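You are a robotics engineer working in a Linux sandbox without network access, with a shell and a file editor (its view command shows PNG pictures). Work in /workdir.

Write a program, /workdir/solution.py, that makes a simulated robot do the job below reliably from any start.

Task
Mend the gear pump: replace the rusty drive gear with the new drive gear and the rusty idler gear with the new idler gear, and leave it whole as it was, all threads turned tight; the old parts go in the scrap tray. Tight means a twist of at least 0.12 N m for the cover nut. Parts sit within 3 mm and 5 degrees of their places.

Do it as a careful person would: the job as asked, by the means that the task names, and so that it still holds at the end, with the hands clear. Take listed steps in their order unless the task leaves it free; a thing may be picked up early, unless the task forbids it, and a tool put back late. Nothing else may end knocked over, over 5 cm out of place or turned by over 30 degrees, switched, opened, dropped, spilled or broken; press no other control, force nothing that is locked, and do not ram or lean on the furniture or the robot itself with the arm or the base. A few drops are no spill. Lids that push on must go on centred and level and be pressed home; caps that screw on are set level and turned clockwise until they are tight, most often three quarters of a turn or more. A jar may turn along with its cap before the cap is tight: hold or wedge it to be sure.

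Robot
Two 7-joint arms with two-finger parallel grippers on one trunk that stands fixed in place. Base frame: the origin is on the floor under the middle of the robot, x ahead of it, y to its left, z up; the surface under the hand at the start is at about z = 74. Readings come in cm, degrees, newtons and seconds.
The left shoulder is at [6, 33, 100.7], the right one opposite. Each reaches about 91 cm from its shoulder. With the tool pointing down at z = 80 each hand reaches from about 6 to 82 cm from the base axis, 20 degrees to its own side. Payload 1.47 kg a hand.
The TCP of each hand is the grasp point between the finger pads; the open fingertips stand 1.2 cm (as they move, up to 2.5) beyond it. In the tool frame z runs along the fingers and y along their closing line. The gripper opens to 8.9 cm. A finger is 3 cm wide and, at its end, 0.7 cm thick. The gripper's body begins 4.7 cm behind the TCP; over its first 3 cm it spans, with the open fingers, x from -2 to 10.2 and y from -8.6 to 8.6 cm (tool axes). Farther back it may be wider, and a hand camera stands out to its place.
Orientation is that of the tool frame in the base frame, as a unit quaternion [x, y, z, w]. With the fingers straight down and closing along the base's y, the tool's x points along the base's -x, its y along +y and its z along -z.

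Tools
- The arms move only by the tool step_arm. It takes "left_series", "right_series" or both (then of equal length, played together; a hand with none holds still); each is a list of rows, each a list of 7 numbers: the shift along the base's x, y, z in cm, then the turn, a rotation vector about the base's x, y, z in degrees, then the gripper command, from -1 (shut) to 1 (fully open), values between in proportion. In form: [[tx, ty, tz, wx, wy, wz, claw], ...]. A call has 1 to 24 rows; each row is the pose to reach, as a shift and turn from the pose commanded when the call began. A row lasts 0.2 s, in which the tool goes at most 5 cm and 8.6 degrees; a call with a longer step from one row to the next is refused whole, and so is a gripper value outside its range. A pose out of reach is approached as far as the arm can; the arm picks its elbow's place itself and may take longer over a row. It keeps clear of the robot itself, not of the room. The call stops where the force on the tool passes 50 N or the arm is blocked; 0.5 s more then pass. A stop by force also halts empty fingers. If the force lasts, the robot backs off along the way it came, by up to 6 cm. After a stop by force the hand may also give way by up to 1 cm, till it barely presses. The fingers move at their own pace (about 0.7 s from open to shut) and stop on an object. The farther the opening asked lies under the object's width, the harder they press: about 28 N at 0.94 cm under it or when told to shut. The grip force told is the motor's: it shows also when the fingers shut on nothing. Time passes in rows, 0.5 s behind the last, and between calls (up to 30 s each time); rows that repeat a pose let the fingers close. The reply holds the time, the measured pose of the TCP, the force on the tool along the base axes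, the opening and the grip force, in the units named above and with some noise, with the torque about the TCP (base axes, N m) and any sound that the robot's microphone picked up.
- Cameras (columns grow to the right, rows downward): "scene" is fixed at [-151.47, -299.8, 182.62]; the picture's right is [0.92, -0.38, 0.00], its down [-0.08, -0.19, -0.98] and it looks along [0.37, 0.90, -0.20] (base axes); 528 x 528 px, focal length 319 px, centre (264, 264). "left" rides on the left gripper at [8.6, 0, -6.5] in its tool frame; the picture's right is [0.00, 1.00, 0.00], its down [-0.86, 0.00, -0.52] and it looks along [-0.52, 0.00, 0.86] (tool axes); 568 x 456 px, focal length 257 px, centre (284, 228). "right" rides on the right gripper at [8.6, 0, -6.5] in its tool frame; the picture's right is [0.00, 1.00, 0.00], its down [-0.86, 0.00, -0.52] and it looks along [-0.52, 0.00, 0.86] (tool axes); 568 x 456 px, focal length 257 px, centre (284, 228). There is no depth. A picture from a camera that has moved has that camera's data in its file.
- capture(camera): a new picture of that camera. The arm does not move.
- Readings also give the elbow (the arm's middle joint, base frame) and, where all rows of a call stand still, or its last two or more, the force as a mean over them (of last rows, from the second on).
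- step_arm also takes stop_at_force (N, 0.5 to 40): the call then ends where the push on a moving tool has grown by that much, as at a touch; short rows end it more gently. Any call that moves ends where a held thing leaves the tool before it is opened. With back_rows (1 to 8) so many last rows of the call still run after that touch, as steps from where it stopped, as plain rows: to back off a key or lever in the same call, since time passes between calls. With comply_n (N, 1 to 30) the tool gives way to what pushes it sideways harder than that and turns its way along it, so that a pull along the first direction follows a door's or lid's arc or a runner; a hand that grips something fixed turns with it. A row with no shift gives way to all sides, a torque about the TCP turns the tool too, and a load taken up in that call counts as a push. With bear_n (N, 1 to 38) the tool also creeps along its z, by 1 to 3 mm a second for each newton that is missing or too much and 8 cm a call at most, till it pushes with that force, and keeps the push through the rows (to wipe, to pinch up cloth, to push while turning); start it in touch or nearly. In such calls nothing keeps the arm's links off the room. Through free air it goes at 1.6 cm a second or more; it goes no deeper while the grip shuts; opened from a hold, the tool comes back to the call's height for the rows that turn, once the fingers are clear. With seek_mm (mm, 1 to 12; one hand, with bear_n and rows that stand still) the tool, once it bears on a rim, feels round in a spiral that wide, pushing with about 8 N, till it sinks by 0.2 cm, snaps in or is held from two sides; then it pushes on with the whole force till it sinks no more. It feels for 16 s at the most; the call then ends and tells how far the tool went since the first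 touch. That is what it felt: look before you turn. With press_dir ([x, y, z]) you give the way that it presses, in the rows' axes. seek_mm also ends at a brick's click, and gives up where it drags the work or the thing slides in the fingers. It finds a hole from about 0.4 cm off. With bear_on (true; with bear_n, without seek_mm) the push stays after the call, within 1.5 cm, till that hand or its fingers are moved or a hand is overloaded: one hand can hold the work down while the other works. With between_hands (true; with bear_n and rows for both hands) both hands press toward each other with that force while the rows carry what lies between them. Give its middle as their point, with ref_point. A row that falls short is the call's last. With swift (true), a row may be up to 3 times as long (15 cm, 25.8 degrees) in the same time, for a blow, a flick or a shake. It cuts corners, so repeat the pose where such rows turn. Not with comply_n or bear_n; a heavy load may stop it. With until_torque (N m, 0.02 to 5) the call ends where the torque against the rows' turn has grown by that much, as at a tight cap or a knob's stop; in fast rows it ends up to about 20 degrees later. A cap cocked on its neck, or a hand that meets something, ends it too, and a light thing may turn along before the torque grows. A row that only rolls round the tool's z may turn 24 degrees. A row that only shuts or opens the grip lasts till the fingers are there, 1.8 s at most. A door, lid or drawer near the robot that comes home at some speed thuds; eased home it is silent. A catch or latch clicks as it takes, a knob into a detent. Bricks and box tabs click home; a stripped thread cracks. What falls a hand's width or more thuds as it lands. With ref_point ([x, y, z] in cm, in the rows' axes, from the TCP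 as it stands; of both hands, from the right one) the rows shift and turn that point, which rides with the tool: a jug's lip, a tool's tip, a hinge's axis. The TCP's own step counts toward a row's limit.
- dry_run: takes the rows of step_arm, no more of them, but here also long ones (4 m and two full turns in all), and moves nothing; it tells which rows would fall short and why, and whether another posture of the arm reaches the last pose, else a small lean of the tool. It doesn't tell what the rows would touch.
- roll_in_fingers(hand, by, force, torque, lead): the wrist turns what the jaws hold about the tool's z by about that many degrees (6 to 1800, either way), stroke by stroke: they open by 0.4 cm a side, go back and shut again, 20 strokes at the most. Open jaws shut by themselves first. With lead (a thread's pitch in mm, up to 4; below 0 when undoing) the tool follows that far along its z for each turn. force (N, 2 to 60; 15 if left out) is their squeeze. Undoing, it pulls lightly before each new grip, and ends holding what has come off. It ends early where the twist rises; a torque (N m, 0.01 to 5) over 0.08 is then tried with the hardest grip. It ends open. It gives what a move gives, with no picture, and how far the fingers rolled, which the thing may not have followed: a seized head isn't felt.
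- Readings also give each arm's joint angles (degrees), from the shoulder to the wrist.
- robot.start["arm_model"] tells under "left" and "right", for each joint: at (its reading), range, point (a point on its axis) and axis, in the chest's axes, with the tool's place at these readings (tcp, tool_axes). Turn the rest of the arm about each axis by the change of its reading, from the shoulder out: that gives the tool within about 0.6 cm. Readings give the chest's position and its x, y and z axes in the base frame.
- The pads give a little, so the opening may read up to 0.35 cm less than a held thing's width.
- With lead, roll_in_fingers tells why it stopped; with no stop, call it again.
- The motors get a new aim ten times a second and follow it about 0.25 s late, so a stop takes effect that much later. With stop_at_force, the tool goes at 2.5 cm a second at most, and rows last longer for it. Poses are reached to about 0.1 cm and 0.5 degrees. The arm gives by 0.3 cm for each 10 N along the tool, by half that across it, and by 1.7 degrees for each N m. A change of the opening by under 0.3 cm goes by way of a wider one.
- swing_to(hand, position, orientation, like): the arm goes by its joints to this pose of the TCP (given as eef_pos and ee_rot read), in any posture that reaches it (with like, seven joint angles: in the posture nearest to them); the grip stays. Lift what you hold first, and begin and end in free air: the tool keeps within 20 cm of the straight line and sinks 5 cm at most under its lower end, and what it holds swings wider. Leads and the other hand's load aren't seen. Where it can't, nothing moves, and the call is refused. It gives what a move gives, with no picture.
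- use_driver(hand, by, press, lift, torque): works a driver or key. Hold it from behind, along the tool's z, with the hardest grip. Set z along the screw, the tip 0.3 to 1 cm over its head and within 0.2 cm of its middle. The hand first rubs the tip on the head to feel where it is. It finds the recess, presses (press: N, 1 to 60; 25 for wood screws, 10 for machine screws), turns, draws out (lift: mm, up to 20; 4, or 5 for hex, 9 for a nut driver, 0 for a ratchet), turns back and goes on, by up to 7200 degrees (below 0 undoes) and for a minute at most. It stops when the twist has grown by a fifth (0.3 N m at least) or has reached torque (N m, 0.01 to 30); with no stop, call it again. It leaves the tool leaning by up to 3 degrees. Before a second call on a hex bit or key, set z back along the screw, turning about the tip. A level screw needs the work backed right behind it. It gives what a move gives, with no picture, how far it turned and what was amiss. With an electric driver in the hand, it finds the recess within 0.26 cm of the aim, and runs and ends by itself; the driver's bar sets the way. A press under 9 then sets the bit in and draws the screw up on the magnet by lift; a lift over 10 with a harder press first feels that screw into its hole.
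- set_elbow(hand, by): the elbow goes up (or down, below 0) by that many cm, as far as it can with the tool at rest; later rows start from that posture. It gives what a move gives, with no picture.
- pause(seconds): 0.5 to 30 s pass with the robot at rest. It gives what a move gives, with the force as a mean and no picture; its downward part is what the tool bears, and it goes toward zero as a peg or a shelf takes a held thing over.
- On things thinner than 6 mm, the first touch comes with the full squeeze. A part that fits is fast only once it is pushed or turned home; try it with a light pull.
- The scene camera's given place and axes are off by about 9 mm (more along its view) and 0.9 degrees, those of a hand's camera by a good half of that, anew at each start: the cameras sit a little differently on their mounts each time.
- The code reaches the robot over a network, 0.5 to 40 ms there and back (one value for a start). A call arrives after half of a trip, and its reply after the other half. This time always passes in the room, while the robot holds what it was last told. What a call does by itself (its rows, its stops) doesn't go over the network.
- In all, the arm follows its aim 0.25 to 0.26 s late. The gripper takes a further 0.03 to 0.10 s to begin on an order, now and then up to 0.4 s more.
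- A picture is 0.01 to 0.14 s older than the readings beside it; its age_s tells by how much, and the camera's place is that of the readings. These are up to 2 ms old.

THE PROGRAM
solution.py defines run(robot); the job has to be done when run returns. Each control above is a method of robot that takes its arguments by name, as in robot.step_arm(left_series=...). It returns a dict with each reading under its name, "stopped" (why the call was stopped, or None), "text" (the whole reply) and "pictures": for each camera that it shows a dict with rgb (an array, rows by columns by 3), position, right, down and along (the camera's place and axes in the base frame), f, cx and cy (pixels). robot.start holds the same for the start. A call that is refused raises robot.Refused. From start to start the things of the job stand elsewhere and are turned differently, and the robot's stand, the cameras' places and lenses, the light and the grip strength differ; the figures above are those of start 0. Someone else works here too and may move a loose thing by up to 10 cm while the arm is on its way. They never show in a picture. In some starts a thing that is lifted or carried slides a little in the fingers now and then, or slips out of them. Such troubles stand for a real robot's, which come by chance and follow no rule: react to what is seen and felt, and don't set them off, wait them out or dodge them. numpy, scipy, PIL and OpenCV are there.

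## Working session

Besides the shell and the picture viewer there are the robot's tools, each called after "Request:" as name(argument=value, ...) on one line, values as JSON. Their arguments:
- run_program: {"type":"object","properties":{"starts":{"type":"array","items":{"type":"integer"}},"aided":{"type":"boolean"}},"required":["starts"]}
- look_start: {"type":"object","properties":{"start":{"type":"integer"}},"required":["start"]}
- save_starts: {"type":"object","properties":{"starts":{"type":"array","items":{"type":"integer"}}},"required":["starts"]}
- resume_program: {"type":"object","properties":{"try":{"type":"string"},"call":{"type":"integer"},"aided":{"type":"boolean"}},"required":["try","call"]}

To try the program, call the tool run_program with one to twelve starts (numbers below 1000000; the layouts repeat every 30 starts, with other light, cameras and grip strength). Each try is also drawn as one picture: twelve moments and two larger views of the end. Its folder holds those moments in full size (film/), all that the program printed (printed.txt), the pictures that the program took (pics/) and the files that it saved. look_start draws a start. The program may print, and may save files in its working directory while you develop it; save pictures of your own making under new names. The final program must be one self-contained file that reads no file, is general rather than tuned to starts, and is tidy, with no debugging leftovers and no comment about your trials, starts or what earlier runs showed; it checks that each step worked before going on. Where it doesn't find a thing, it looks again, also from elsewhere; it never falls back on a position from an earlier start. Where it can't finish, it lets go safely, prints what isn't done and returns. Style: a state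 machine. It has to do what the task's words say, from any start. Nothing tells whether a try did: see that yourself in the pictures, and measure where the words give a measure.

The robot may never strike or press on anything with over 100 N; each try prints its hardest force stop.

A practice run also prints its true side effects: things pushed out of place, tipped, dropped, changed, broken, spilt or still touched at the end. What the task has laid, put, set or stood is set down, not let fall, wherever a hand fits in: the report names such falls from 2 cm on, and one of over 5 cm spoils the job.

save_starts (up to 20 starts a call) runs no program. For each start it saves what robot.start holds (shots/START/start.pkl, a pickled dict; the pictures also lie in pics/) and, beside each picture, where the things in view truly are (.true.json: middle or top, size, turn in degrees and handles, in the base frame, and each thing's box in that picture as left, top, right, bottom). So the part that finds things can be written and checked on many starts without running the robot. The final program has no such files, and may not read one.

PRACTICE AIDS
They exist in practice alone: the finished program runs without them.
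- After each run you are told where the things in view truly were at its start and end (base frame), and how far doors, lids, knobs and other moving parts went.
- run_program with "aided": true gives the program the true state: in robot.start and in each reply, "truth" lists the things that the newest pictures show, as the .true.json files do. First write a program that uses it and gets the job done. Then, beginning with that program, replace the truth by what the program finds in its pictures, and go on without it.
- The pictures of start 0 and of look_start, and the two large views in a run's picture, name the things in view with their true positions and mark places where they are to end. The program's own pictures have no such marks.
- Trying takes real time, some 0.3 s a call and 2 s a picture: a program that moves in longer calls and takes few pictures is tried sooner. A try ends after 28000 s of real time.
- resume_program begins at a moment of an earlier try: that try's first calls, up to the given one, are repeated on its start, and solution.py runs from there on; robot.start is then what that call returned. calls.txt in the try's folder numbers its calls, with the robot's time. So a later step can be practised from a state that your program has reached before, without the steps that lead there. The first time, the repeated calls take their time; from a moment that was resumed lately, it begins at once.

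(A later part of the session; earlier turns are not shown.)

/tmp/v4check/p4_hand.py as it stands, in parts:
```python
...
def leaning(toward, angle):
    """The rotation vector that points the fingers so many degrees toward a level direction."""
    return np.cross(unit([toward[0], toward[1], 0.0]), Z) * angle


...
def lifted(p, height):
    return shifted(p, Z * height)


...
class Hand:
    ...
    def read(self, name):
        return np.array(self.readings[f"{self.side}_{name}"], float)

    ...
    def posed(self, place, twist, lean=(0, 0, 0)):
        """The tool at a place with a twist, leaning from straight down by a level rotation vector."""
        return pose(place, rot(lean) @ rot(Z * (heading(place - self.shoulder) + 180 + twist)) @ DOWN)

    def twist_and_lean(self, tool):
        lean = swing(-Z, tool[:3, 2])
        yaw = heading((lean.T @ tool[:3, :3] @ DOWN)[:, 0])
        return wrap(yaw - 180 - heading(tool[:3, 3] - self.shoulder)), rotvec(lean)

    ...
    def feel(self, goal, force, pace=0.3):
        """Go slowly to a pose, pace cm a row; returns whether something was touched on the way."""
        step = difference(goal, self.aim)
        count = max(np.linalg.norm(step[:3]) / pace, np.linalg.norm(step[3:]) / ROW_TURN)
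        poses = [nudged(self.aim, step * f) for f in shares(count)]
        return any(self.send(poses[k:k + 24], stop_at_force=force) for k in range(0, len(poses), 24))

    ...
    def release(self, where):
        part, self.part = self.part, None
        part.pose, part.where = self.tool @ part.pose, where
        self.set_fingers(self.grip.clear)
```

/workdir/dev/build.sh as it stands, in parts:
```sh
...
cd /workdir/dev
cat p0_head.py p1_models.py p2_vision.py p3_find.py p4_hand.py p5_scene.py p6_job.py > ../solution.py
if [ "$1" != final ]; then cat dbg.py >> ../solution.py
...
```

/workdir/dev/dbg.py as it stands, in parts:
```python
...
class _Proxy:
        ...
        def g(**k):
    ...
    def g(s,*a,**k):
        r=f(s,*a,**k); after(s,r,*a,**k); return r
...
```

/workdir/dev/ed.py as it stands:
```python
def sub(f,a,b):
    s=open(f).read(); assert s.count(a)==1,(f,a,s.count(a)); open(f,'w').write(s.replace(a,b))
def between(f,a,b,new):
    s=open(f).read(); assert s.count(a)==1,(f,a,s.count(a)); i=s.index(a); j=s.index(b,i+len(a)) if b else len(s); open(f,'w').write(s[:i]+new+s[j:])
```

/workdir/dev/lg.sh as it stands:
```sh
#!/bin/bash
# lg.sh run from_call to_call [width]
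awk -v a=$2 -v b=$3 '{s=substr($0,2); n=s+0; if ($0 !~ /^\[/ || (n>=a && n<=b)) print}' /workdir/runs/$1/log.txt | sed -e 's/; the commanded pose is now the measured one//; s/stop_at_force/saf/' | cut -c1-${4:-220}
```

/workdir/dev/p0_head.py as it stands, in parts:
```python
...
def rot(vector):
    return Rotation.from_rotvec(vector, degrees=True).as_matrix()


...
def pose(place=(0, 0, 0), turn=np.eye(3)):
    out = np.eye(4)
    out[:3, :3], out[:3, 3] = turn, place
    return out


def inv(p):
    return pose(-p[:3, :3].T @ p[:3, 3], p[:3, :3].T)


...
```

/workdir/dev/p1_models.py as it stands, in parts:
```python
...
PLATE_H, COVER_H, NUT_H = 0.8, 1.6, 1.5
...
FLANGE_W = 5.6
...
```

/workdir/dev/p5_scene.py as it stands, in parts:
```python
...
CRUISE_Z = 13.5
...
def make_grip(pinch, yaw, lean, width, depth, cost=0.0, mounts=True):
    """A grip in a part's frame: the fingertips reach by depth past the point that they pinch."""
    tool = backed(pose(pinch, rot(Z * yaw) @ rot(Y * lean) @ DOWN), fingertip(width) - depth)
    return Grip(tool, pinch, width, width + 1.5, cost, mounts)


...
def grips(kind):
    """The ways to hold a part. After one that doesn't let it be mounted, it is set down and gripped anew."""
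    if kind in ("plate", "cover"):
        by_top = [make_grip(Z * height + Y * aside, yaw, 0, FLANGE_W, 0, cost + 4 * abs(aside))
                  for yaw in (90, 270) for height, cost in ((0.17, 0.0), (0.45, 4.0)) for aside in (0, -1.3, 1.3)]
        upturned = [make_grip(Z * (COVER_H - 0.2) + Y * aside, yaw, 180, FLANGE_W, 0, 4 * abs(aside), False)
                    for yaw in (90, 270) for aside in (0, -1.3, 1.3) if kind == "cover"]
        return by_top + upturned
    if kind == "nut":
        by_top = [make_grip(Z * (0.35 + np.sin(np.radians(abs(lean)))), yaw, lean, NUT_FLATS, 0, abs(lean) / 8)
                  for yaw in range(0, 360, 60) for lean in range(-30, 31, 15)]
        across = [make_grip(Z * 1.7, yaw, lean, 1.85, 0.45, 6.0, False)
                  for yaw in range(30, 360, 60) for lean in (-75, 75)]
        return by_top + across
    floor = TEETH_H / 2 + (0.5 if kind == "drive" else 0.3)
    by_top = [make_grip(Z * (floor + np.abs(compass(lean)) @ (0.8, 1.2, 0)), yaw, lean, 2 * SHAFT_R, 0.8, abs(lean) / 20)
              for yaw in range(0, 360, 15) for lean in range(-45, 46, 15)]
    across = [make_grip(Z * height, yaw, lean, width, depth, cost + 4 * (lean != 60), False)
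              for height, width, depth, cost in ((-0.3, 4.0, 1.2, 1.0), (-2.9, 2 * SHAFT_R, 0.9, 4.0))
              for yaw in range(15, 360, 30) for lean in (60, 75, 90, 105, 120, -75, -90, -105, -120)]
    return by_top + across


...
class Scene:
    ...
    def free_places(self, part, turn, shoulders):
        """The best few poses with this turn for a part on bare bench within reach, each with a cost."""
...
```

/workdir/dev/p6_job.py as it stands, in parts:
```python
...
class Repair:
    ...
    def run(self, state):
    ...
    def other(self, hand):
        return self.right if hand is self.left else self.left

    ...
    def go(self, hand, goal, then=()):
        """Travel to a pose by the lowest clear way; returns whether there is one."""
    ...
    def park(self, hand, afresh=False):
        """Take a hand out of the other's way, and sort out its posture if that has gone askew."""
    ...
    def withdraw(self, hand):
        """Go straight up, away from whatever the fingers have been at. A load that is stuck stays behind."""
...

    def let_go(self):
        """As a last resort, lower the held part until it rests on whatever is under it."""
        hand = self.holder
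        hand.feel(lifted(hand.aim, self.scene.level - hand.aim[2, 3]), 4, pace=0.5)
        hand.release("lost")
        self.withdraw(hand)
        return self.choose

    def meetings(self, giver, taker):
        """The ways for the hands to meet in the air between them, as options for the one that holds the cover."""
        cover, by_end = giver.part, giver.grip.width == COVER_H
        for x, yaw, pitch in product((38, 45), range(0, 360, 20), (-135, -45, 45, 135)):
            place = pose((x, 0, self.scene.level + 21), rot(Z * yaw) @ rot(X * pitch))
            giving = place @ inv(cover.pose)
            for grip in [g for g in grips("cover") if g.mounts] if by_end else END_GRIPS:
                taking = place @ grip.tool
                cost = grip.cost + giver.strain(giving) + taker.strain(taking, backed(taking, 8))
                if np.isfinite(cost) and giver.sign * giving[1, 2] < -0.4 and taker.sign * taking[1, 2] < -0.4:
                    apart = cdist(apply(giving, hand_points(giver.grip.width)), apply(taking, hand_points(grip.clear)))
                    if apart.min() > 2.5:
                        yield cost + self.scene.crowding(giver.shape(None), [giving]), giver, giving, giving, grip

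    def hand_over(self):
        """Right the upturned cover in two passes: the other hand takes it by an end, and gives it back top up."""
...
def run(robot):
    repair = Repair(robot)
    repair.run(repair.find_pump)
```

Request:
resume_program(try="023_start24", call=142, aided=true)

```text
start 24: the program ran to its end; ended at 374 s after 59 calls; force stops 0; side effects: none; picture: runs/024_start24/film.png
truly, at the start (base frame, cm): new drive gear middle [61.7, -6.6, 78.7], turned 144.0 degrees; new idler gear middle [39.3, 1.5, 77.4], turned 78.0 degrees; wear plate middle [51.0, 3.5, 80.9], turned -90.0 degrees; pump cover middle [51.0, 3.5, 82.4], turned -90.0 degrees; cover nut middle [51.0, 9.3, 83.7], turned -90.0 degrees; cover nut middle [51.0, -2.3, 83.7], turned -90.0 degrees; rusty drive gear middle [51.0, 5.3, 80.3], turned -90.0 degrees; scrap top [40.0, -22.5, 74.4], turned -90.0 degrees; scrap tray middle [40.0, -22.5, 75.7], turned -90.0 degrees
truly, at the end (base frame, cm): new idler gear middle [33.4, 7.3, 76.1], turned -86.0 degrees; wear plate middle [51.0, 3.5, 80.9], turned -90.0 degrees; pump cover middle [41.0, 22.9, 75.0], turned 60.0 degrees; cover nut middle [51.5, 21.4, 74.7], turned 30.0 degrees; cover nut middle [58.9, 28.8, 74.7], turned 90.0 degrees; scrap top [40.0, -22.5, 74.4], turned -90.0 degrees; scrap tray middle [40.0, -22.5, 75.7], turned -90.0 degrees; leaflet middle [81.1, 5.6, 87.3], turned -81.0 degrees
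t319.8 In set_aside: no hand has a clear way there
t319.8 In set_aside: no hand has a clear way there
t319.8 In set_aside: no hand has a clear way there
t319.8 In set_aside: no hand has a clear way there
t319.8 In set_aside: no hand has a clear way there
```

```bash
cd /workdir/dev; ./lg.sh 024_start24 0 999 210 | grep -v "STATE recover\|no hand has"
```

```text
[142 t   0.0 r 295] STATE hand_over pump cover rss 118
[144 t 290.1 r 303]    step_ l n15  [44.98  0.54 95.79] F [0.7, -0.4, -2.0] T [0.04, 0.01, -0.03] op 5.61 28.0 j [34, -2, -6, 131, 61, 46, 75] 
[146 t 291.1 r 307]   LOOK 21 left aim-tool [ 0.02 -0.04 -0.11 -0.12  0.06  0.15]
[146 t 291.1 r 308]   REFIT pump cover held score 0.45 change [-0.04 -0.02  0.02] [-0.1  0.7 -0.2] mid [45.   -0.56 94.7 ] y-0.0 t135.9 TRUE [45.0, -0.4, 94.8] y90.0 t45 0.1s
[148 t 293.6 r 312]    step_ r n9  [ 45.04 -11.26 105.19] F [1.2, -0.2, 0.6] T [0.0, 0.02, 0.0] op 8.88 0.0 j [18, -15, -8, 129, 48, 65, -10] 
[149 t 294.9 r 314]    step_ r n1  [ 45.18  -8.93 102.58] F [-0.2, -0.6, 0.3] T [-0.04, 0.02, 0.01] op 4.13 0.0 j [20, -13, -6, 131, 51, 60, -11] 
[150 t 297.4 r 318]    step_ r n10 {'saf': 6} [45.02 -5.64 99.45] F [0.8, -0.3, 0.2] T [-0.03, 0.0, 0.03] op 4.13 0.0 j [23, -9, -3, 132, 55, 54, -13] 
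[151 t 298.7 r 321]    step_ r n2  [45.01 -5.59 99.49] F [-0.22, 0.91, 1.05] T [0.06, 0.05, 0.12] op 1.58 28.0 j [23, -9, -3, 132, 55, 53, -14] 
[152 t 299.8 r 323]    step_ l n2  [44.95  0.54 95.81] F [-0.23, -0.12, -0.54] T [-0.01, 0.02, 0.04] op 7.08 0.1 j [34, -2, -6, 131, 61, 46, 74] 
[153 t 300.9 r 325]    step_ l n2  [ 44.83   6.32 101.47] F [0.1, 0.8, 0.3] T [-0.01, 0.0, 0.03] op 7.08 0.0 j [33, -12, -14, 132, 51, 55, 80] 
[153 t 300.9 r 325] STATE hand_over pump cover rss 149
[155 t 305.3 r 336]    step_ l n14  [ 41.86  48.23 105.  ] F [0.5, 0.4, -0.3] T [-0.11, 0.02, 0.01] op 8.87 0.1 j [18, -22, -35, 121, -12, 78, 11] 
[157 t 308.0 r 342]    step_ r n11  [ 43.6   -4.48 100.65] F [-0.5, -0.1, -3.4] T [-0.13, -0.01, 0.01] op 1.58 28.0 j [37, -19, -7, 143, 55, 31, -172] 
[159 t 309.0 r 345]   LOOK 22 right aim-tool [-0.22  0.4  -0.    0.01 -0.11  0.13]
[159 t 309.0 r 345]   REFIT pump cover held score 0.55 change [-0.11 -0.02  0.01] [ 0.1  0.  -0.1] mid [45.5   0.18 95.68] y159.9 t45.2 TRUE [45.4, -0.1, 95.5] y70.0 t134 0.0s
[161 t 312.3 r 350]    step_ l n13  [ 47.51   6.57 102.6 ] F [0.9, 1.0, 0.9] T [0.05, 0.02, -0.04] op 8.87 0.1 j [31, 4, -18, 111, 47, 78, 67] 
[162 t 313.1 r 351]    step_ l n1  [46.7   4.16 99.95] F [-0.4, 0.1, -0.2] T [0.0, -0.01, 0.01] op 7.06 0.2 j [32, 5, -16, 114, 49, 73, 66] 
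[163 t 315.6 r 354]    step_ l n10 {'saf': 6} [45.7   1.13 96.73] F [1.2, -1.0, 1.3] T [0.02, 0.01, 0.03] op 7.06 0.0 j [34, 7, -14, 117, 52, 67, 65] 
[164 t 316.8 r 357]    step_ l n2  [45.75  1.13 96.74] F [0.09, -0.16, -0.11] T [0.13, -0.07, 0.21] op 5.6 27.6 j [34, 7, -14, 117, 52, 67, 65] 
[165 t 317.9 r 358]    step_ r n2  [ 43.61  -4.42 100.67] F [-0.01, -0.17, -0.26] T [-0.01, -0.01, 0.0] op 4.08 0.1 j [37, -19, -6, 143, 55, 31, -172] 
[166 t 318.8 r 360]    step_ r n2  [ 41.51  -9.42 106.18] F [0.1, 1.5, -0.2] T [0.01, 0.0, -0.01] op 4.08 0.1 j [31, -32, -8, 145, 43, 42, -163] 
[168 t 319.8 r 363]   LOOK 23 left aim-tool [ 0.06  0.05  0.11 -0.25  0.07  0.1 ]
[168 t 319.8 r 363] STATE set_aside pump cover rss 160
[168 t 319.8 r 363] STATE set_aside pump cover rss 160
[168 t 319.8 r 363] STATE set_aside pump cover rss 160
[168 t 319.8 r 363] STATE set_aside pump cover rss 160
[168 t 319.8 r 363] STATE set_aside pump cover rss 160
[168 t 319.8 r 363] STATE let_go pump cover rss 160
[169 t 324.8 r 371]    step_ l n24 {'saf': 4} [45.72  1.04 86.72] F [0.5, -0.2, 1.2] T [0.01, 0.01, 0.01] op 5.6 27.8 j [38, 17, -16, 120, 61, 61, 52] stopped in row 22 (left hand): FORCE; lies on the row's lin
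[170 t 326.0 r 372]    step_ l n2  [45.77  1.14 86.82] F [-0.2, -0.05, -0.48] T [0.0, -0.02, 0.04] op 7.1 0.1 j [38, 17, -16, 120, 61, 61, 52] 
[171 t 326.9 r 373]    step_ l n2  [45.86  1.03 91.67] F [-0.6, -0.4, -0.3] T [-0.03, 0.01, -0.02] op 7.1 0.1 j [38, 12, -17, 119, 56, 64, 58] 
[171 t 326.9 r 373] STATE hunt pump cover rss 160
[173 t 331.7 r 377]    step_ r n21  [ 41.82 -48.1  105.27] F [0.4, 0.8, -0.4] T [-0.01, 0.04, 0.01] op 8.87 0.0 j [-28, -18, 4, 121, 1, 77, -1] 
[175 t 333.4 r 378]    step_ l n6  [42.9   2.72 90.77] F [-0.9, 0.3, -0.1] T [0.02, 0.01, -0.02] op 8.89 0.0 j [48, -3, -9, 136, -1, 32, 106] 
[177 t 334.4 r 380]   LOOK 24 left aim-tool [ 0.04 -0.02 -0.06  0.03 -0.1   0.03]
[179 t 336.2 r 381]    step_ l n6  [45.44  0.6  91.31] F [0.0, 0.7, 0.7] T [0.01, 0.02, -0.01] op 8.89 0.1 j [46, 11, -7, 113, 2, 56, 44] 
[181 t 337.2 r 384]   LOOK 25 left aim-tool [ 0.1  -0.03 -0.17  0.1   0.23  0.14]
[183 t 339.2 r 385]    step_ l n7  [45.53  0.63 91.3 ] F [-0.2, 0.2, 0.5] T [-0.04, -0.02, 0.04] op 8.89 0.1 j [35, 11, 5, 113, -1, 56, -74] 
[185 t 340.2 r 387]   LOOK 26 left aim-tool [ 0.01 -0.07 -0.16  0.25  0.03 -0.03]
[185 t 340.2 r 389]   FIND_FLAT [39.65  1.09 74.1 ] [ -0.  -0. 162.] 0.56 TRUE [39.7, 1.0, 75.0] y71.0 t0 2.4s
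[185 t 340.2 r 390]   REFIT pump cover seated score 0.25 change [0.01 0.02 0.15] [-0.1 -0.1 -0.4] mid [50.97  3.58 82.4 ] y-0.5 t0.1 TRUE [39.7, 1.0, 75.0] y71.0 t0 1.2s
[185 t 340.2 r 398]   FIND_COCKED [50.99  3.67 81.63] [ 1.2 -1.7 -0.3] 0.28 TRUE [39.7, 1.0, 75.0] y71.0 t0 7.3s
[185 t 340.2 r 398]   COLOUR_FITS pump cover True 0.0s
[185 t 340.2 r 398]   EXAMINE [45.54  0.57 74.15] 4.0 True [('pump cover', 'loose')]
[185 t 340.2 r 398] STATE pick_up pump cover rss 223
[187 t 352.7 r 406]    step_ l n5  [39.64  0.89 81.95] F [0.3, -0.4, 0.3] T [-0.02, -0.06, 0.03] op 8.89 0.1 j [42, 12, 2, 129, -1, 39, -64] 
[187 t 352.7 r 406]   GRIP left width 5.6 mounts True lean in part 0 twist,lean -65.0 0.0 gaps 0.31
[189 t 353.7 r 407]   LOOK 27 left aim-tool [ 0.03  0.16  0.    0.01 -0.01  0.22]
[189 t 353.7 r 408]   REFIT pump cover  score 0.58 change [-0.01 -0.01 -0.  ] [0. 0. 0.] mid [39.64  1.08 74.9 ] y162.0 t0.0 TRUE [39.7, 1.0, 75.0] y71.0 t0 0.1s
[190 t 354.6 r 408]    step_ l n1  [39.57  0.91 80.99] F [1.0, -0.2, 0.1] T [0.0, 0.02, -0.02] op 7.09 0.0 j [42, 13, 2, 129, -1, 38, -64] 
[191 t 357.1 r 410]    step_ l n10 {'saf': 6} [39.71  1.1  76.59] F [-0.3, 0.8, 0.1] T [-0.03, -0.04, 0.02] op 7.09 0.0 j [41, 19, 2, 130, -1, 31, -64] 
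[192 t 358.4 r 412]    step_ l n2  [39.72  1.11 76.58] F [0.03, 0.11, 0.33] T [0.08, -0.06, 0.04] op 5.64 27.9 j [41, 19, 2, 130, -1, 31, -64] 
[193 t 359.3 r 414]    step_ l n2 {'saf': 15} [39.67  1.03 77.53] F [-0.1, 0.2, -1.2] T [0.01, 0.02, -0.02] op 5.64 28.1 j [41, 18, 2, 130, -1, 32, -63] 
[193 t 359.3 r 414] STATE set_aside pump cover rss 227
[195 t 362.7 r 418]    step_ l n9  [41.18 22.84 90.74] F [0.1, -1.1, -2.4] T [0.02, 0.02, -0.01] op 5.64 27.5 j [27, -16, -10, 144, -4, 52, -101] 
[197 t 363.7 r 420]   LOOK 28 left aim-tool [-0.14  0.21 -0.61 -0.12  0.2  -0.1 ]
[197 t 363.7 r 420]   REFIT pump cover held score 0.57 change [ 0.01 -0.01  0.02] [-0.2  0.4  0.5] mid [41.15 22.84 89.04] y149.6 t0.2 TRUE [41.1, 22.7, 89.2] y59.0 t0 0.0s
[197 t 363.7 r 420]   PLACE [41.   23.   74.15] tilt 0 twist,lean -104.0 0.0 cam 0.0
[198 t 369.9 r 428]    step_ l n24 {'saf': 5} [40.91 23.1  78.33] F [-0.3, 0.6, -2.8] T [0.02, 0.02, -0.04] op 5.64 27.7 j [27, 2, -11, 151, 0, 27, -104] 
[199 t 372.2 r 430]    step_ l n16 {'saf': 3} [40.98 23.05 76.55] F [0.0, -0.3, -2.9] T [0.05, 0.0, -0.02] op 5.64 27.4 j [27, 5, -10, 151, 2, 24, -105] stopped in row 9 (left hand): FORCE; lies on the row's li
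[200 t 373.4 r 431]    step_ l n2  [41.05 23.05 76.55] F [-0.41, 0.25, -0.16] T [-0.02, 0.01, -0.04] op 7.11 0.1 j [27, 5, -10, 151, 2, 24, -105] 
[201 t 374.3 r 433]    step_ l n2  [40.8  22.86 83.49] F [-0.3, 0.3, -0.2] T [0.0, 0.0, 0.0] op 7.11 0.1 j [26, -8, -10, 150, -3, 38, -102] 
[201 t 374.3 r 433] STATE pick_up wear plate rss 233
```

View /workdir/runs/024_start24/film.png

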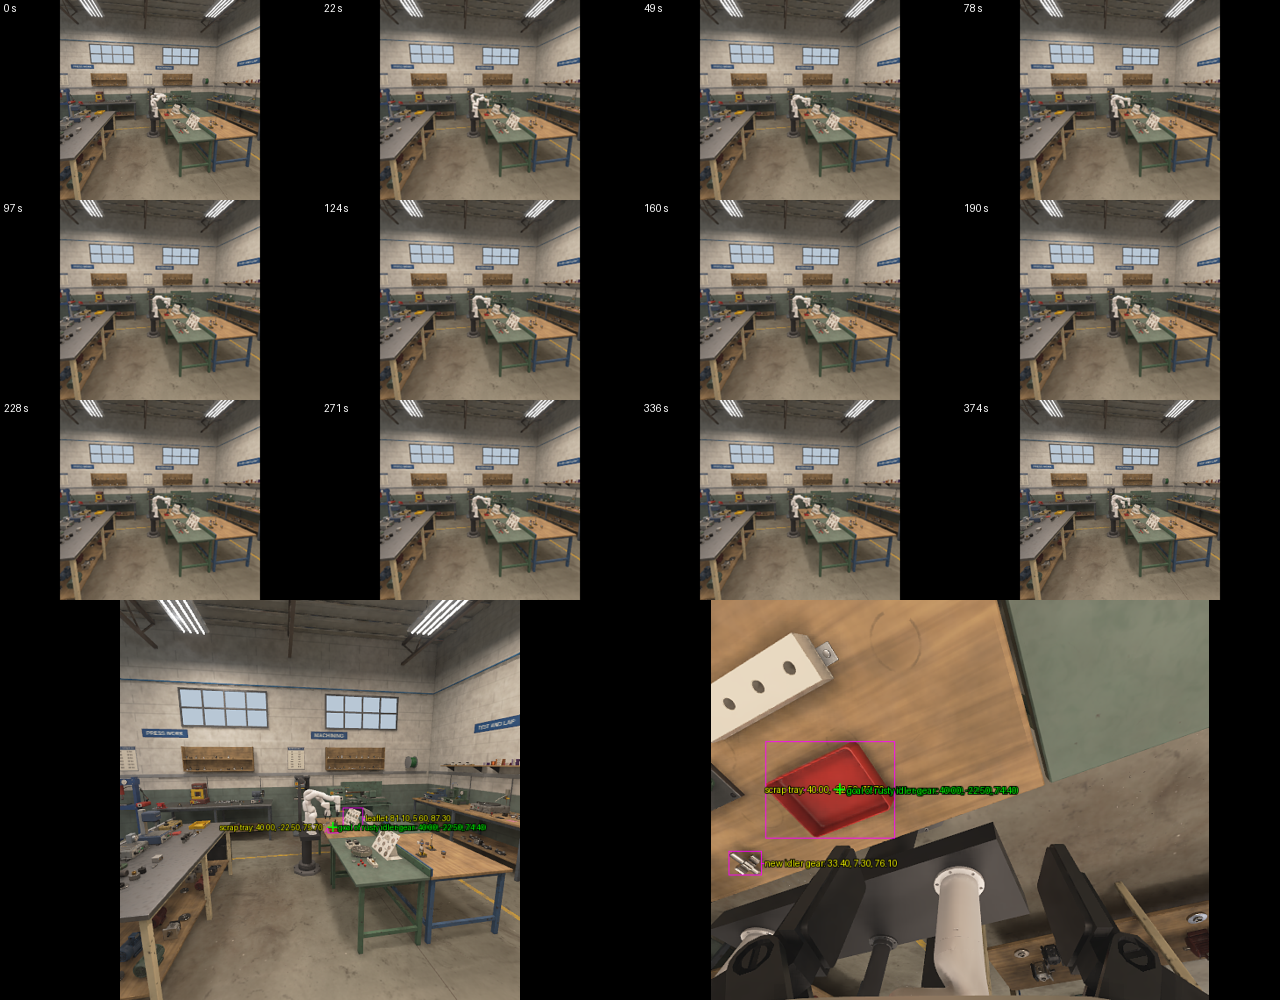

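```bash
cd /workdir/dev; cat > e9.py <<'E'
exec(open('/workdir/dev/ed.py').read())
sub('p5_scene.py','''        upturned = [make_grip(Z * (COVER_H - 0.2) + Y * aside, yaw, 180, FLANGE_W, 0, 4 * abs(aside), False)
                    for yaw in (90, 270) for aside in (0, -1.3, 1.3) if kind == "cover"]
        return by_top + upturned
''','''        upturned = [make_grip(Z * (COVER_H - 0.2), yaw, 180, FLANGE_W, 0, 0.0, False) for yaw in (90, 270)]
        return by_top + upturned * (kind == "cover")
''')
between('p6_job.py','    def let_go(self):','    def meetings','''    def let_go(self):
        """As a last resort, lower the held part just as it hangs until it rests, on bare bench if there is a way."""
        scene, hand, part = self.scene, self.holder, self.part
        for _, place in scene.free_places(part, (hand.aim @ part.pose)[:3, :3], [hand.shoulder]):
            if self.go(hand, lifted(place @ inv(part.pose), CRUISE_Z)):
                break
        hand.feel(lifted(hand.aim, scene.level - hand.aim[2, 3]), 4, pace=0.5)
        hand.release("lost")
        self.withdraw(hand)
        return self.choose

''')
E
python3 e9.py; cat > x4.py <<'E'
def SCRIPT(j):
    global right_way_round
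    h=j.holder; c=h.part
    c.pose=c.pose@pose(Z*COVER_H,rot(Y*180))
    h.grip=min([g for g in grips('cover') if not g.mounts],key=lambda g:np.abs(inv(g.tool)-c.pose).sum())
    globals()['STOP']=lambda s,n: s.part.kind!='cover'
    j.hand_over(); j.hand_over()
    h=j.holder; 
    T=h.posed(np.array([42,12,97.]),h.twist_and_lean(h.aim)[0],leaning(Y,12)); j.park(j.other(h)); j.go(h,T)
    j.let_go()
    j.run(j.choose)
E
./build.sh dev 023_start24/s0142_set_aside x4.py
```

```text
built
```

Request:
resume_program(try="023_start24", call=142, aided=true)

```text
start 24: the program ran to its end; ended at 412 s after 93 calls; force stops 0; side effects: none; picture: runs/025_start24/film.png
truly, at the start (base frame, cm): new drive gear middle [61.7, -6.6, 78.7], turned 144.0 degrees; new idler gear middle [39.3, 1.5, 77.4], turned 78.0 degrees; wear plate middle [51.0, 3.5, 80.9], turned -90.0 degrees; pump cover middle [51.0, 3.5, 82.4], turned -90.0 degrees; cover nut middle [51.0, 9.3, 83.7], turned -90.0 degrees; cover nut middle [51.0, -2.3, 83.7], turned -90.0 degrees; rusty drive gear middle [51.0, 5.3, 80.3], turned -90.0 degrees; scrap top [40.0, -22.5, 74.4], turned -90.0 degrees; scrap tray middle [40.0, -22.5, 75.7], turned -90.0 degrees
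truly, at the end (base frame, cm): new drive gear middle [61.7, -6.6, 78.7], turned 144.0 degrees; new idler gear middle [39.3, 1.5, 77.4], turned 78.0 degrees; wear plate middle [51.0, 3.5, 80.9], turned -90.0 degrees; pump cover middle [41.2, 20.2, 75.0], turned -120.0 degrees; cover nut middle [51.5, 21.4, 74.7], turned 30.0 degrees; rusty drive gear middle [51.0, 5.3, 80.3], turned -90.0 degrees; rusty idler gear middle [51.0, 1.7, 79.0], turned -75.0 degrees; scrap top [40.0, -22.5, 74.4], turned -90.0 degrees; scrap tray middle [40.0, -22.5, 75.7], turned -90.0 degrees; leaflet middle [81.1, 5.6, 87.3], turned -81.0 degrees
```

```bash
cd /workdir/dev; ./lg.sh 025_start24 168 999 200 | grep -v "STATE recover\|no hand has"
```

```text
[168 t 320.0 r  56]   LOOK 23 left aim-tool [ 0.04  0.09  0.13  0.02 -0.15  0.04]
[170 t 324.8 r  62]    step_ r n21  [ 42.07 -48.41 105.  ] F [-0.5, -0.6, 0.2] T [0.02, 0.01, 0.0] op 8.91 0.2 j [-26, -17, 2, 120, 1, 76, -1] 
[172 t 326.9 r  65]    step_ l n8  [41.83 11.99 97.14] F [-0.1, 0.1, -2.4] T [-0.01, 0.02, 0.02] op 5.58 28.3 j [43, -5, -7, 121, -11, 71, 119] 
[172 t 326.9 r  65] STATE let_go pump cover rss 161
[174 t 328.0 r  66]    step_ l n3  [39.38 19.5  91.31] F [-0.6, 0.3, -2.8] T [0.01, 0.03, 0.01] op 5.58 27.5 j [42, -13, -14, 139, -16, 61, 116] 
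[175 t 333.3 r  72]    step_ l n24 {'saf': 4} [39.39 19.88 79.55] F [0.7, 0.2, -1.9] T [0.0, 0.02, 0.01] op 5.58 27.8 j [40, 2, -14, 147, -17, 38, 118] 
[176 t 335.0 r  74]    step_ l n11 {'saf': 4} [39.3  19.86 77.57] F [-0.1, -0.8, -2.4] T [-0.03, -0.01, -0.01] op 5.58 28.0 j [40, 5, -14, 147, -17, 34, 119] stopped in row 6 (left hand): FORCE; lies 
[177 t 336.1 r  75]    step_ l n2  [39.4  19.94 77.59] F [-0.05, 0.24, -0.36] T [-0.01, -0.01, 0.0] op 7.12 0.1 j [40, 5, -14, 147, -17, 35, 119] 
[178 t 337.1 r  76]    step_ l n2  [39.43 19.97 84.41] F [-0.5, -0.2, -0.7] T [0.01, 0.02, 0.02] op 7.12 0.1 j [40, -6, -13, 145, -16, 48, 117] 
[178 t 337.1 r  76] STATE hunt pump cover rss 162
[180 t 338.6 r  77]    step_ l n5  [39.33 19.89 91.09] F [-0.8, 0.2, -0.1] T [0.02, -0.01, 0.0] op 8.87 0.0 j [41, -19, -19, 144, -8, 53, 81] 
[182 t 339.6 r  78]   LOOK 24 left aim-tool [-0.03  0.06  0.07 -0.21  0.15 -0.08]
[184 t 341.6 r  80]    step_ l n7  [39.27 19.97 91.22] F [0.9, -0.1, -0.2] T [0.01, -0.02, -0.03] op 8.87 0.2 j [62, -23, -39, 144, -17, 55, -31] 
[186 t 342.6 r  81]   LOOK 25 left aim-tool [ 0.02  0.02 -0.08  0.1  -0.06 -0.  ]
[188 t 344.1 r  82]    step_ l n5  [39.27 20.07 91.15] F [0.1, -1.0, -0.5] T [0.01, 0.01, -0.01] op 8.87 0.1 j [80, -31, -55, 143, -29, 60, -111] 
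[189 t 345.4 r  83]    set_e l n0 {'by': 15} [39.28 20.07 91.17] F [-0.3, 0.2, -0.7] T [-0.04, 0.03, -0.02] op 8.87 0.0 j [48, -20, -26, 144, -11, 54, -126] 
[191 t 346.4 r  85]   LOOK 26 left aim-tool [ 0.03 -0.07 -0.05  0.    0.   -0.12]
[191 t 346.4 r  87]   FIND_FLAT [39.54 21.01 74.37] [ -5.8   6.4 168.3] 0.47 TRUE [39.5, 21.0, 75.0] y78.0 t176 2.5s
[191 t 346.4 r  87]   COLOUR_FITS pump cover True 0.0s
[191 t 346.4 r  87]   EXAMINE [39.3  19.99 74.15] 4.0 True [('pump cover', 'loose')]
[191 t 346.4 r  87] STATE pick_up pump cover rss 216
[193 t 350.8 r  90]    step_ l n6  [39.5  21.31 82.23] F [-0.5, -0.1, -0.3] T [-0.03, -0.05, -0.01] op 8.87 0.0 j [40, -10, -23, 156, -1, 29, -84] 
[193 t 350.8 r  90]   GRIP left width 5.6 mounts False lean in part 180 twist,lean -82.0 6.0 gaps 0.38
[195 t 351.8 r  92]   LOOK 27 left aim-tool [-0.12 -0.08 -0.02 -0.04  0.06  0.01]
[195 t 351.8 r  92]   REFIT pump cover  score 0.60 change [ 0.01  0.04 -0.01] [-0.   0.  -0.1] mid [39.5  21.12 75.16] y-11.4 t174.1 TRUE [39.5, 21.0, 75.0] y78.0 t176 0.1s
[196 t 352.7 r  93]    step_ l n1  [39.43 21.29 81.29] F [0.2, -0.8, 0.1] T [-0.03, 0.03, -0.02] op 7.05 0.0 j [40, -8, -23, 156, 1, 27, -85] 
[197 t 355.2 r  94]    step_ l n10 {'saf': 6} [39.44 21.2  76.92] F [0.7, -0.7, -0.7] T [0.02, 0.04, 0.04] op 7.05 0.0 j [43, 2, -23, 157, 13, 17, -94] 
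[198 t 356.5 r  95]    step_ l n2  [39.42 21.2  76.93] F [-0.13, -0.08, -0.2] T [0.02, -0.01, -0.03] op 5.7 27.7 j [43, 2, -23, 157, 13, 17, -94] 
[199 t 357.4 r  96]    step_ l n2 {'saf': 15} [39.36 21.25 77.83] F [-0.5, 0.2, -2.3] T [0.0, 0.01, -0.02] op 5.7 28.1 j [42, -1, -23, 157, 9, 19, -91] 
[199 t 357.4 r  96] STATE hand_over pump cover rss 227
[201 t 362.2 r 102]    step_ l n18  [44.75  0.56 95.58] F [-0.2, -0.9, -2.4] T [-0.01, -0.02, -0.04] op 5.7 28.0 j [33, -2, -6, 132, 61, 46, 74] 
[203 t 363.2 r 104]   LOOK 28 left aim-tool [ 0.24  0.16  0.17 -0.09  0.19 -0.17]
[203 t 363.2 r 104]   REFIT pump cover held score 0.42 change [-0.   -0.01 -0.03] [-0.1 -0.3 -0.1] mid [44.8  -0.71 94.44] y-179.7 t134.8 TRUE [44.8, -0.7, 94.2] y-90.0 t135 0.0s
[205 t 365.8 r 107]    step_ r n9  [ 44.9  -11.33 104.57] F [-0.7, -0.4, -0.3] T [0.0, -0.03, -0.01] op 8.91 0.0 j [-2, -15, 10, 129, 52, 68, -14] 
[206 t 367.0 r 108]    step_ r n1  [ 44.89  -9.14 102.03] F [1.2, -0.4, 0.1] T [-0.02, -0.02, 0.02] op 4.13 0.0 j [0, -13, 12, 132, 55, 63, -15] 
[207 t 369.5 r 111]    step_ r n10 {'saf': 6} [44.76 -5.95 99.02] F [-0.3, 0.6, 0.1] T [-0.01, 0.0, -0.02] op 4.13 0.1 j [3, -10, 16, 133, 58, 56, -16] 
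[208 t 370.6 r 112]    step_ r n2  [44.73 -5.85 99.12] F [-0.97, 1.48, 1.86] T [0.22, -0.15, 0.19] op 1.62 28.1 j [3, -10, 16, 133, 59, 56, -17] 
[209 t 372.8 r 116]    step_ l n2  [44.72  0.45 95.39] F [0.11, -0.33, -0.47] T [0.02, 0.02, 0.0] op 7.09 0.0 j [33, -2, -6, 131, 61, 46, 74] 
[210 t 373.7 r 118]    step_ l n2  [ 44.81   6.56 101.47] F [0.6, 0.1, -0.6] T [0.03, -0.01, -0.02] op 7.09 0.1 j [28, -12, -10, 132, 52, 56, 80] 
[210 t 373.7 r 118] STATE hand_over pump cover rss 236
[212 t 377.7 r 125]    step_ l n14  [ 42.08  48.02 105.04] F [0.2, 0.2, -0.7] T [0.02, 0.01, -0.03] op 8.87 0.1 j [13, -20, -30, 120, -10, 78, 9] 
[214 t 380.5 r 129]    step_ r n11  [ 43.65  -4.52 100.62] F [-0.2, -0.7, -1.9] T [-0.11, 0.04, 0.0] op 1.62 27.6 j [18, -19, 11, 142, 61, 36, -176] 
[216 t 381.5 r 132]   LOOK 29 right aim-tool [-0.12  0.42  0.03  0.16 -0.32  0.35]
[216 t 381.5 r 132]   REFIT pump cover held score 0.49 change [-0.1  -0.04  0.03] [ 0.3  1.1 -0.1] mid [45.39  0.18 95.61] y-19.6 t45.5 TRUE [45.5, 0.4, 95.7] y-110.0 t46 0.1s
[218 t 385.5 r 137]    step_ l n13  [ 47.45   6.59 102.53] F [0.5, 0.5, 0.1] T [0.01, 0.01, -0.03] op 8.87 0.0 j [26, 4, -13, 112, 47, 78, 67] 
[219 t 386.9 r 139]    step_ l n1  [46.71  4.26 99.92] F [0.3, -1.2, -0.2] T [-0.04, -0.03, -0.04] op 7.05 0.0 j [28, 5, -11, 115, 49, 73, 66] 
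[220 t 389.5 r 142]    step_ l n10 {'saf': 6} [45.7   1.09 96.73] F [-0.6, 0.2, 0.3] T [0.02, 0.01, -0.03] op 7.05 0.1 j [30, 7, -9, 117, 52, 67, 65] 
[221 t 390.8 r 145]    step_ l n2  [45.7   1.1  96.74] F [-0.03, -0.36, -0.04] T [0.1, -0.06, 0.18] op 5.61 28.0 j [30, 7, -9, 117, 52, 67, 65] 
[222 t 391.9 r 147]    step_ r n2  [ 43.67  -4.56 100.63] F [-0.1, -0.01, -0.34] T [-0.03, 0.01, 0.0] op 4.09 0.1 j [18, -19, 11, 142, 61, 36, -176] 
[223 t 392.8 r 148]    step_ r n2  [ 41.78  -9.82 106.18] F [-0.9, 0.5, -1.1] T [0.03, -0.02, 0.01] op 4.09 0.1 j [16, -31, 4, 143, 50, 48, -169] 
[225 t 393.8 r 150]   LOOK 30 left aim-tool [ 0.01  0.04  0.08 -0.02  0.1  -0.17]
[225 t 393.8 r 150] STATE set_aside pump cover rss 236
[227 t 398.8 r 156]    step_ r n21  [ 42.05 -48.47 104.86] F [0.1, 0.4, 0.2] T [-0.01, -0.02, 0.03] op 8.89 0.1 j [-40, -18, 14, 121, 5, 76, -5] 
[229 t 400.7 r 159]    step_ l n7  [41.18 20.02 89.83] F [-0.7, 0.3, -0.3] T [-0.05, -0.03, -0.02] op 5.61 27.6 j [31, -13, -10, 143, -3, 50, 83] 
[231 t 401.7 r 161]   LOOK 31 left aim-tool [-0.18 -0.02  0.14  0.08 -0.01 -0.26]
[231 t 401.7 r 161]   REFIT pump cover held score 0.56 change [-0.01  0.    0.07] [-0.1 -0.9 -0. ] mid [41.22 20.01 88.24] y-29.8 t0.9 TRUE [41.3, 20.2, 88.5] y-120.0 t1 0.1s
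[231 t 401.7 r 161]   PLACE [41.   20.   74.15] tilt 0 twist,lean 80.0 0.0 cam -0.0
[232 t 407.2 r 167]    step_ l n24 {'saf': 5} [40.97 20.04 77.88] F [0.8, -0.2, 0.0] T [0.03, -0.05, -0.01] op 5.61 27.8 j [30, 4, -10, 149, 2, 27, 79] 
[233 t 409.4 r 170]    step_ l n16 {'saf': 3} [41.12 20.   76.4 ] F [0.7, 1.2, 0.8] T [-0.01, 0.05, -0.02] op 5.61 27.8 j [30, 7, -10, 149, 2, 24, 79] stopped in row 9 (left hand): FORCE; lies on the 
[234 t 410.6 r 171]    step_ l n2  [41.08 20.   76.4 ] F [-0.04, -0.36, 0.11] T [0.0, 0.0, 0.01] op 7.08 0.0 j [30, 7, -9, 149, 4, 24, 78] 
[235 t 411.5 r 171]    step_ l n2  [41.26 20.17 83.2 ] F [0.2, -0.3, -0.5] T [0.03, 0.0, 0.0] op 7.08 0.1 j [30, -5, -10, 147, -1, 37, 81] 
[235 t 411.5 r 171] STATE pick_up wear plate rss 240
```

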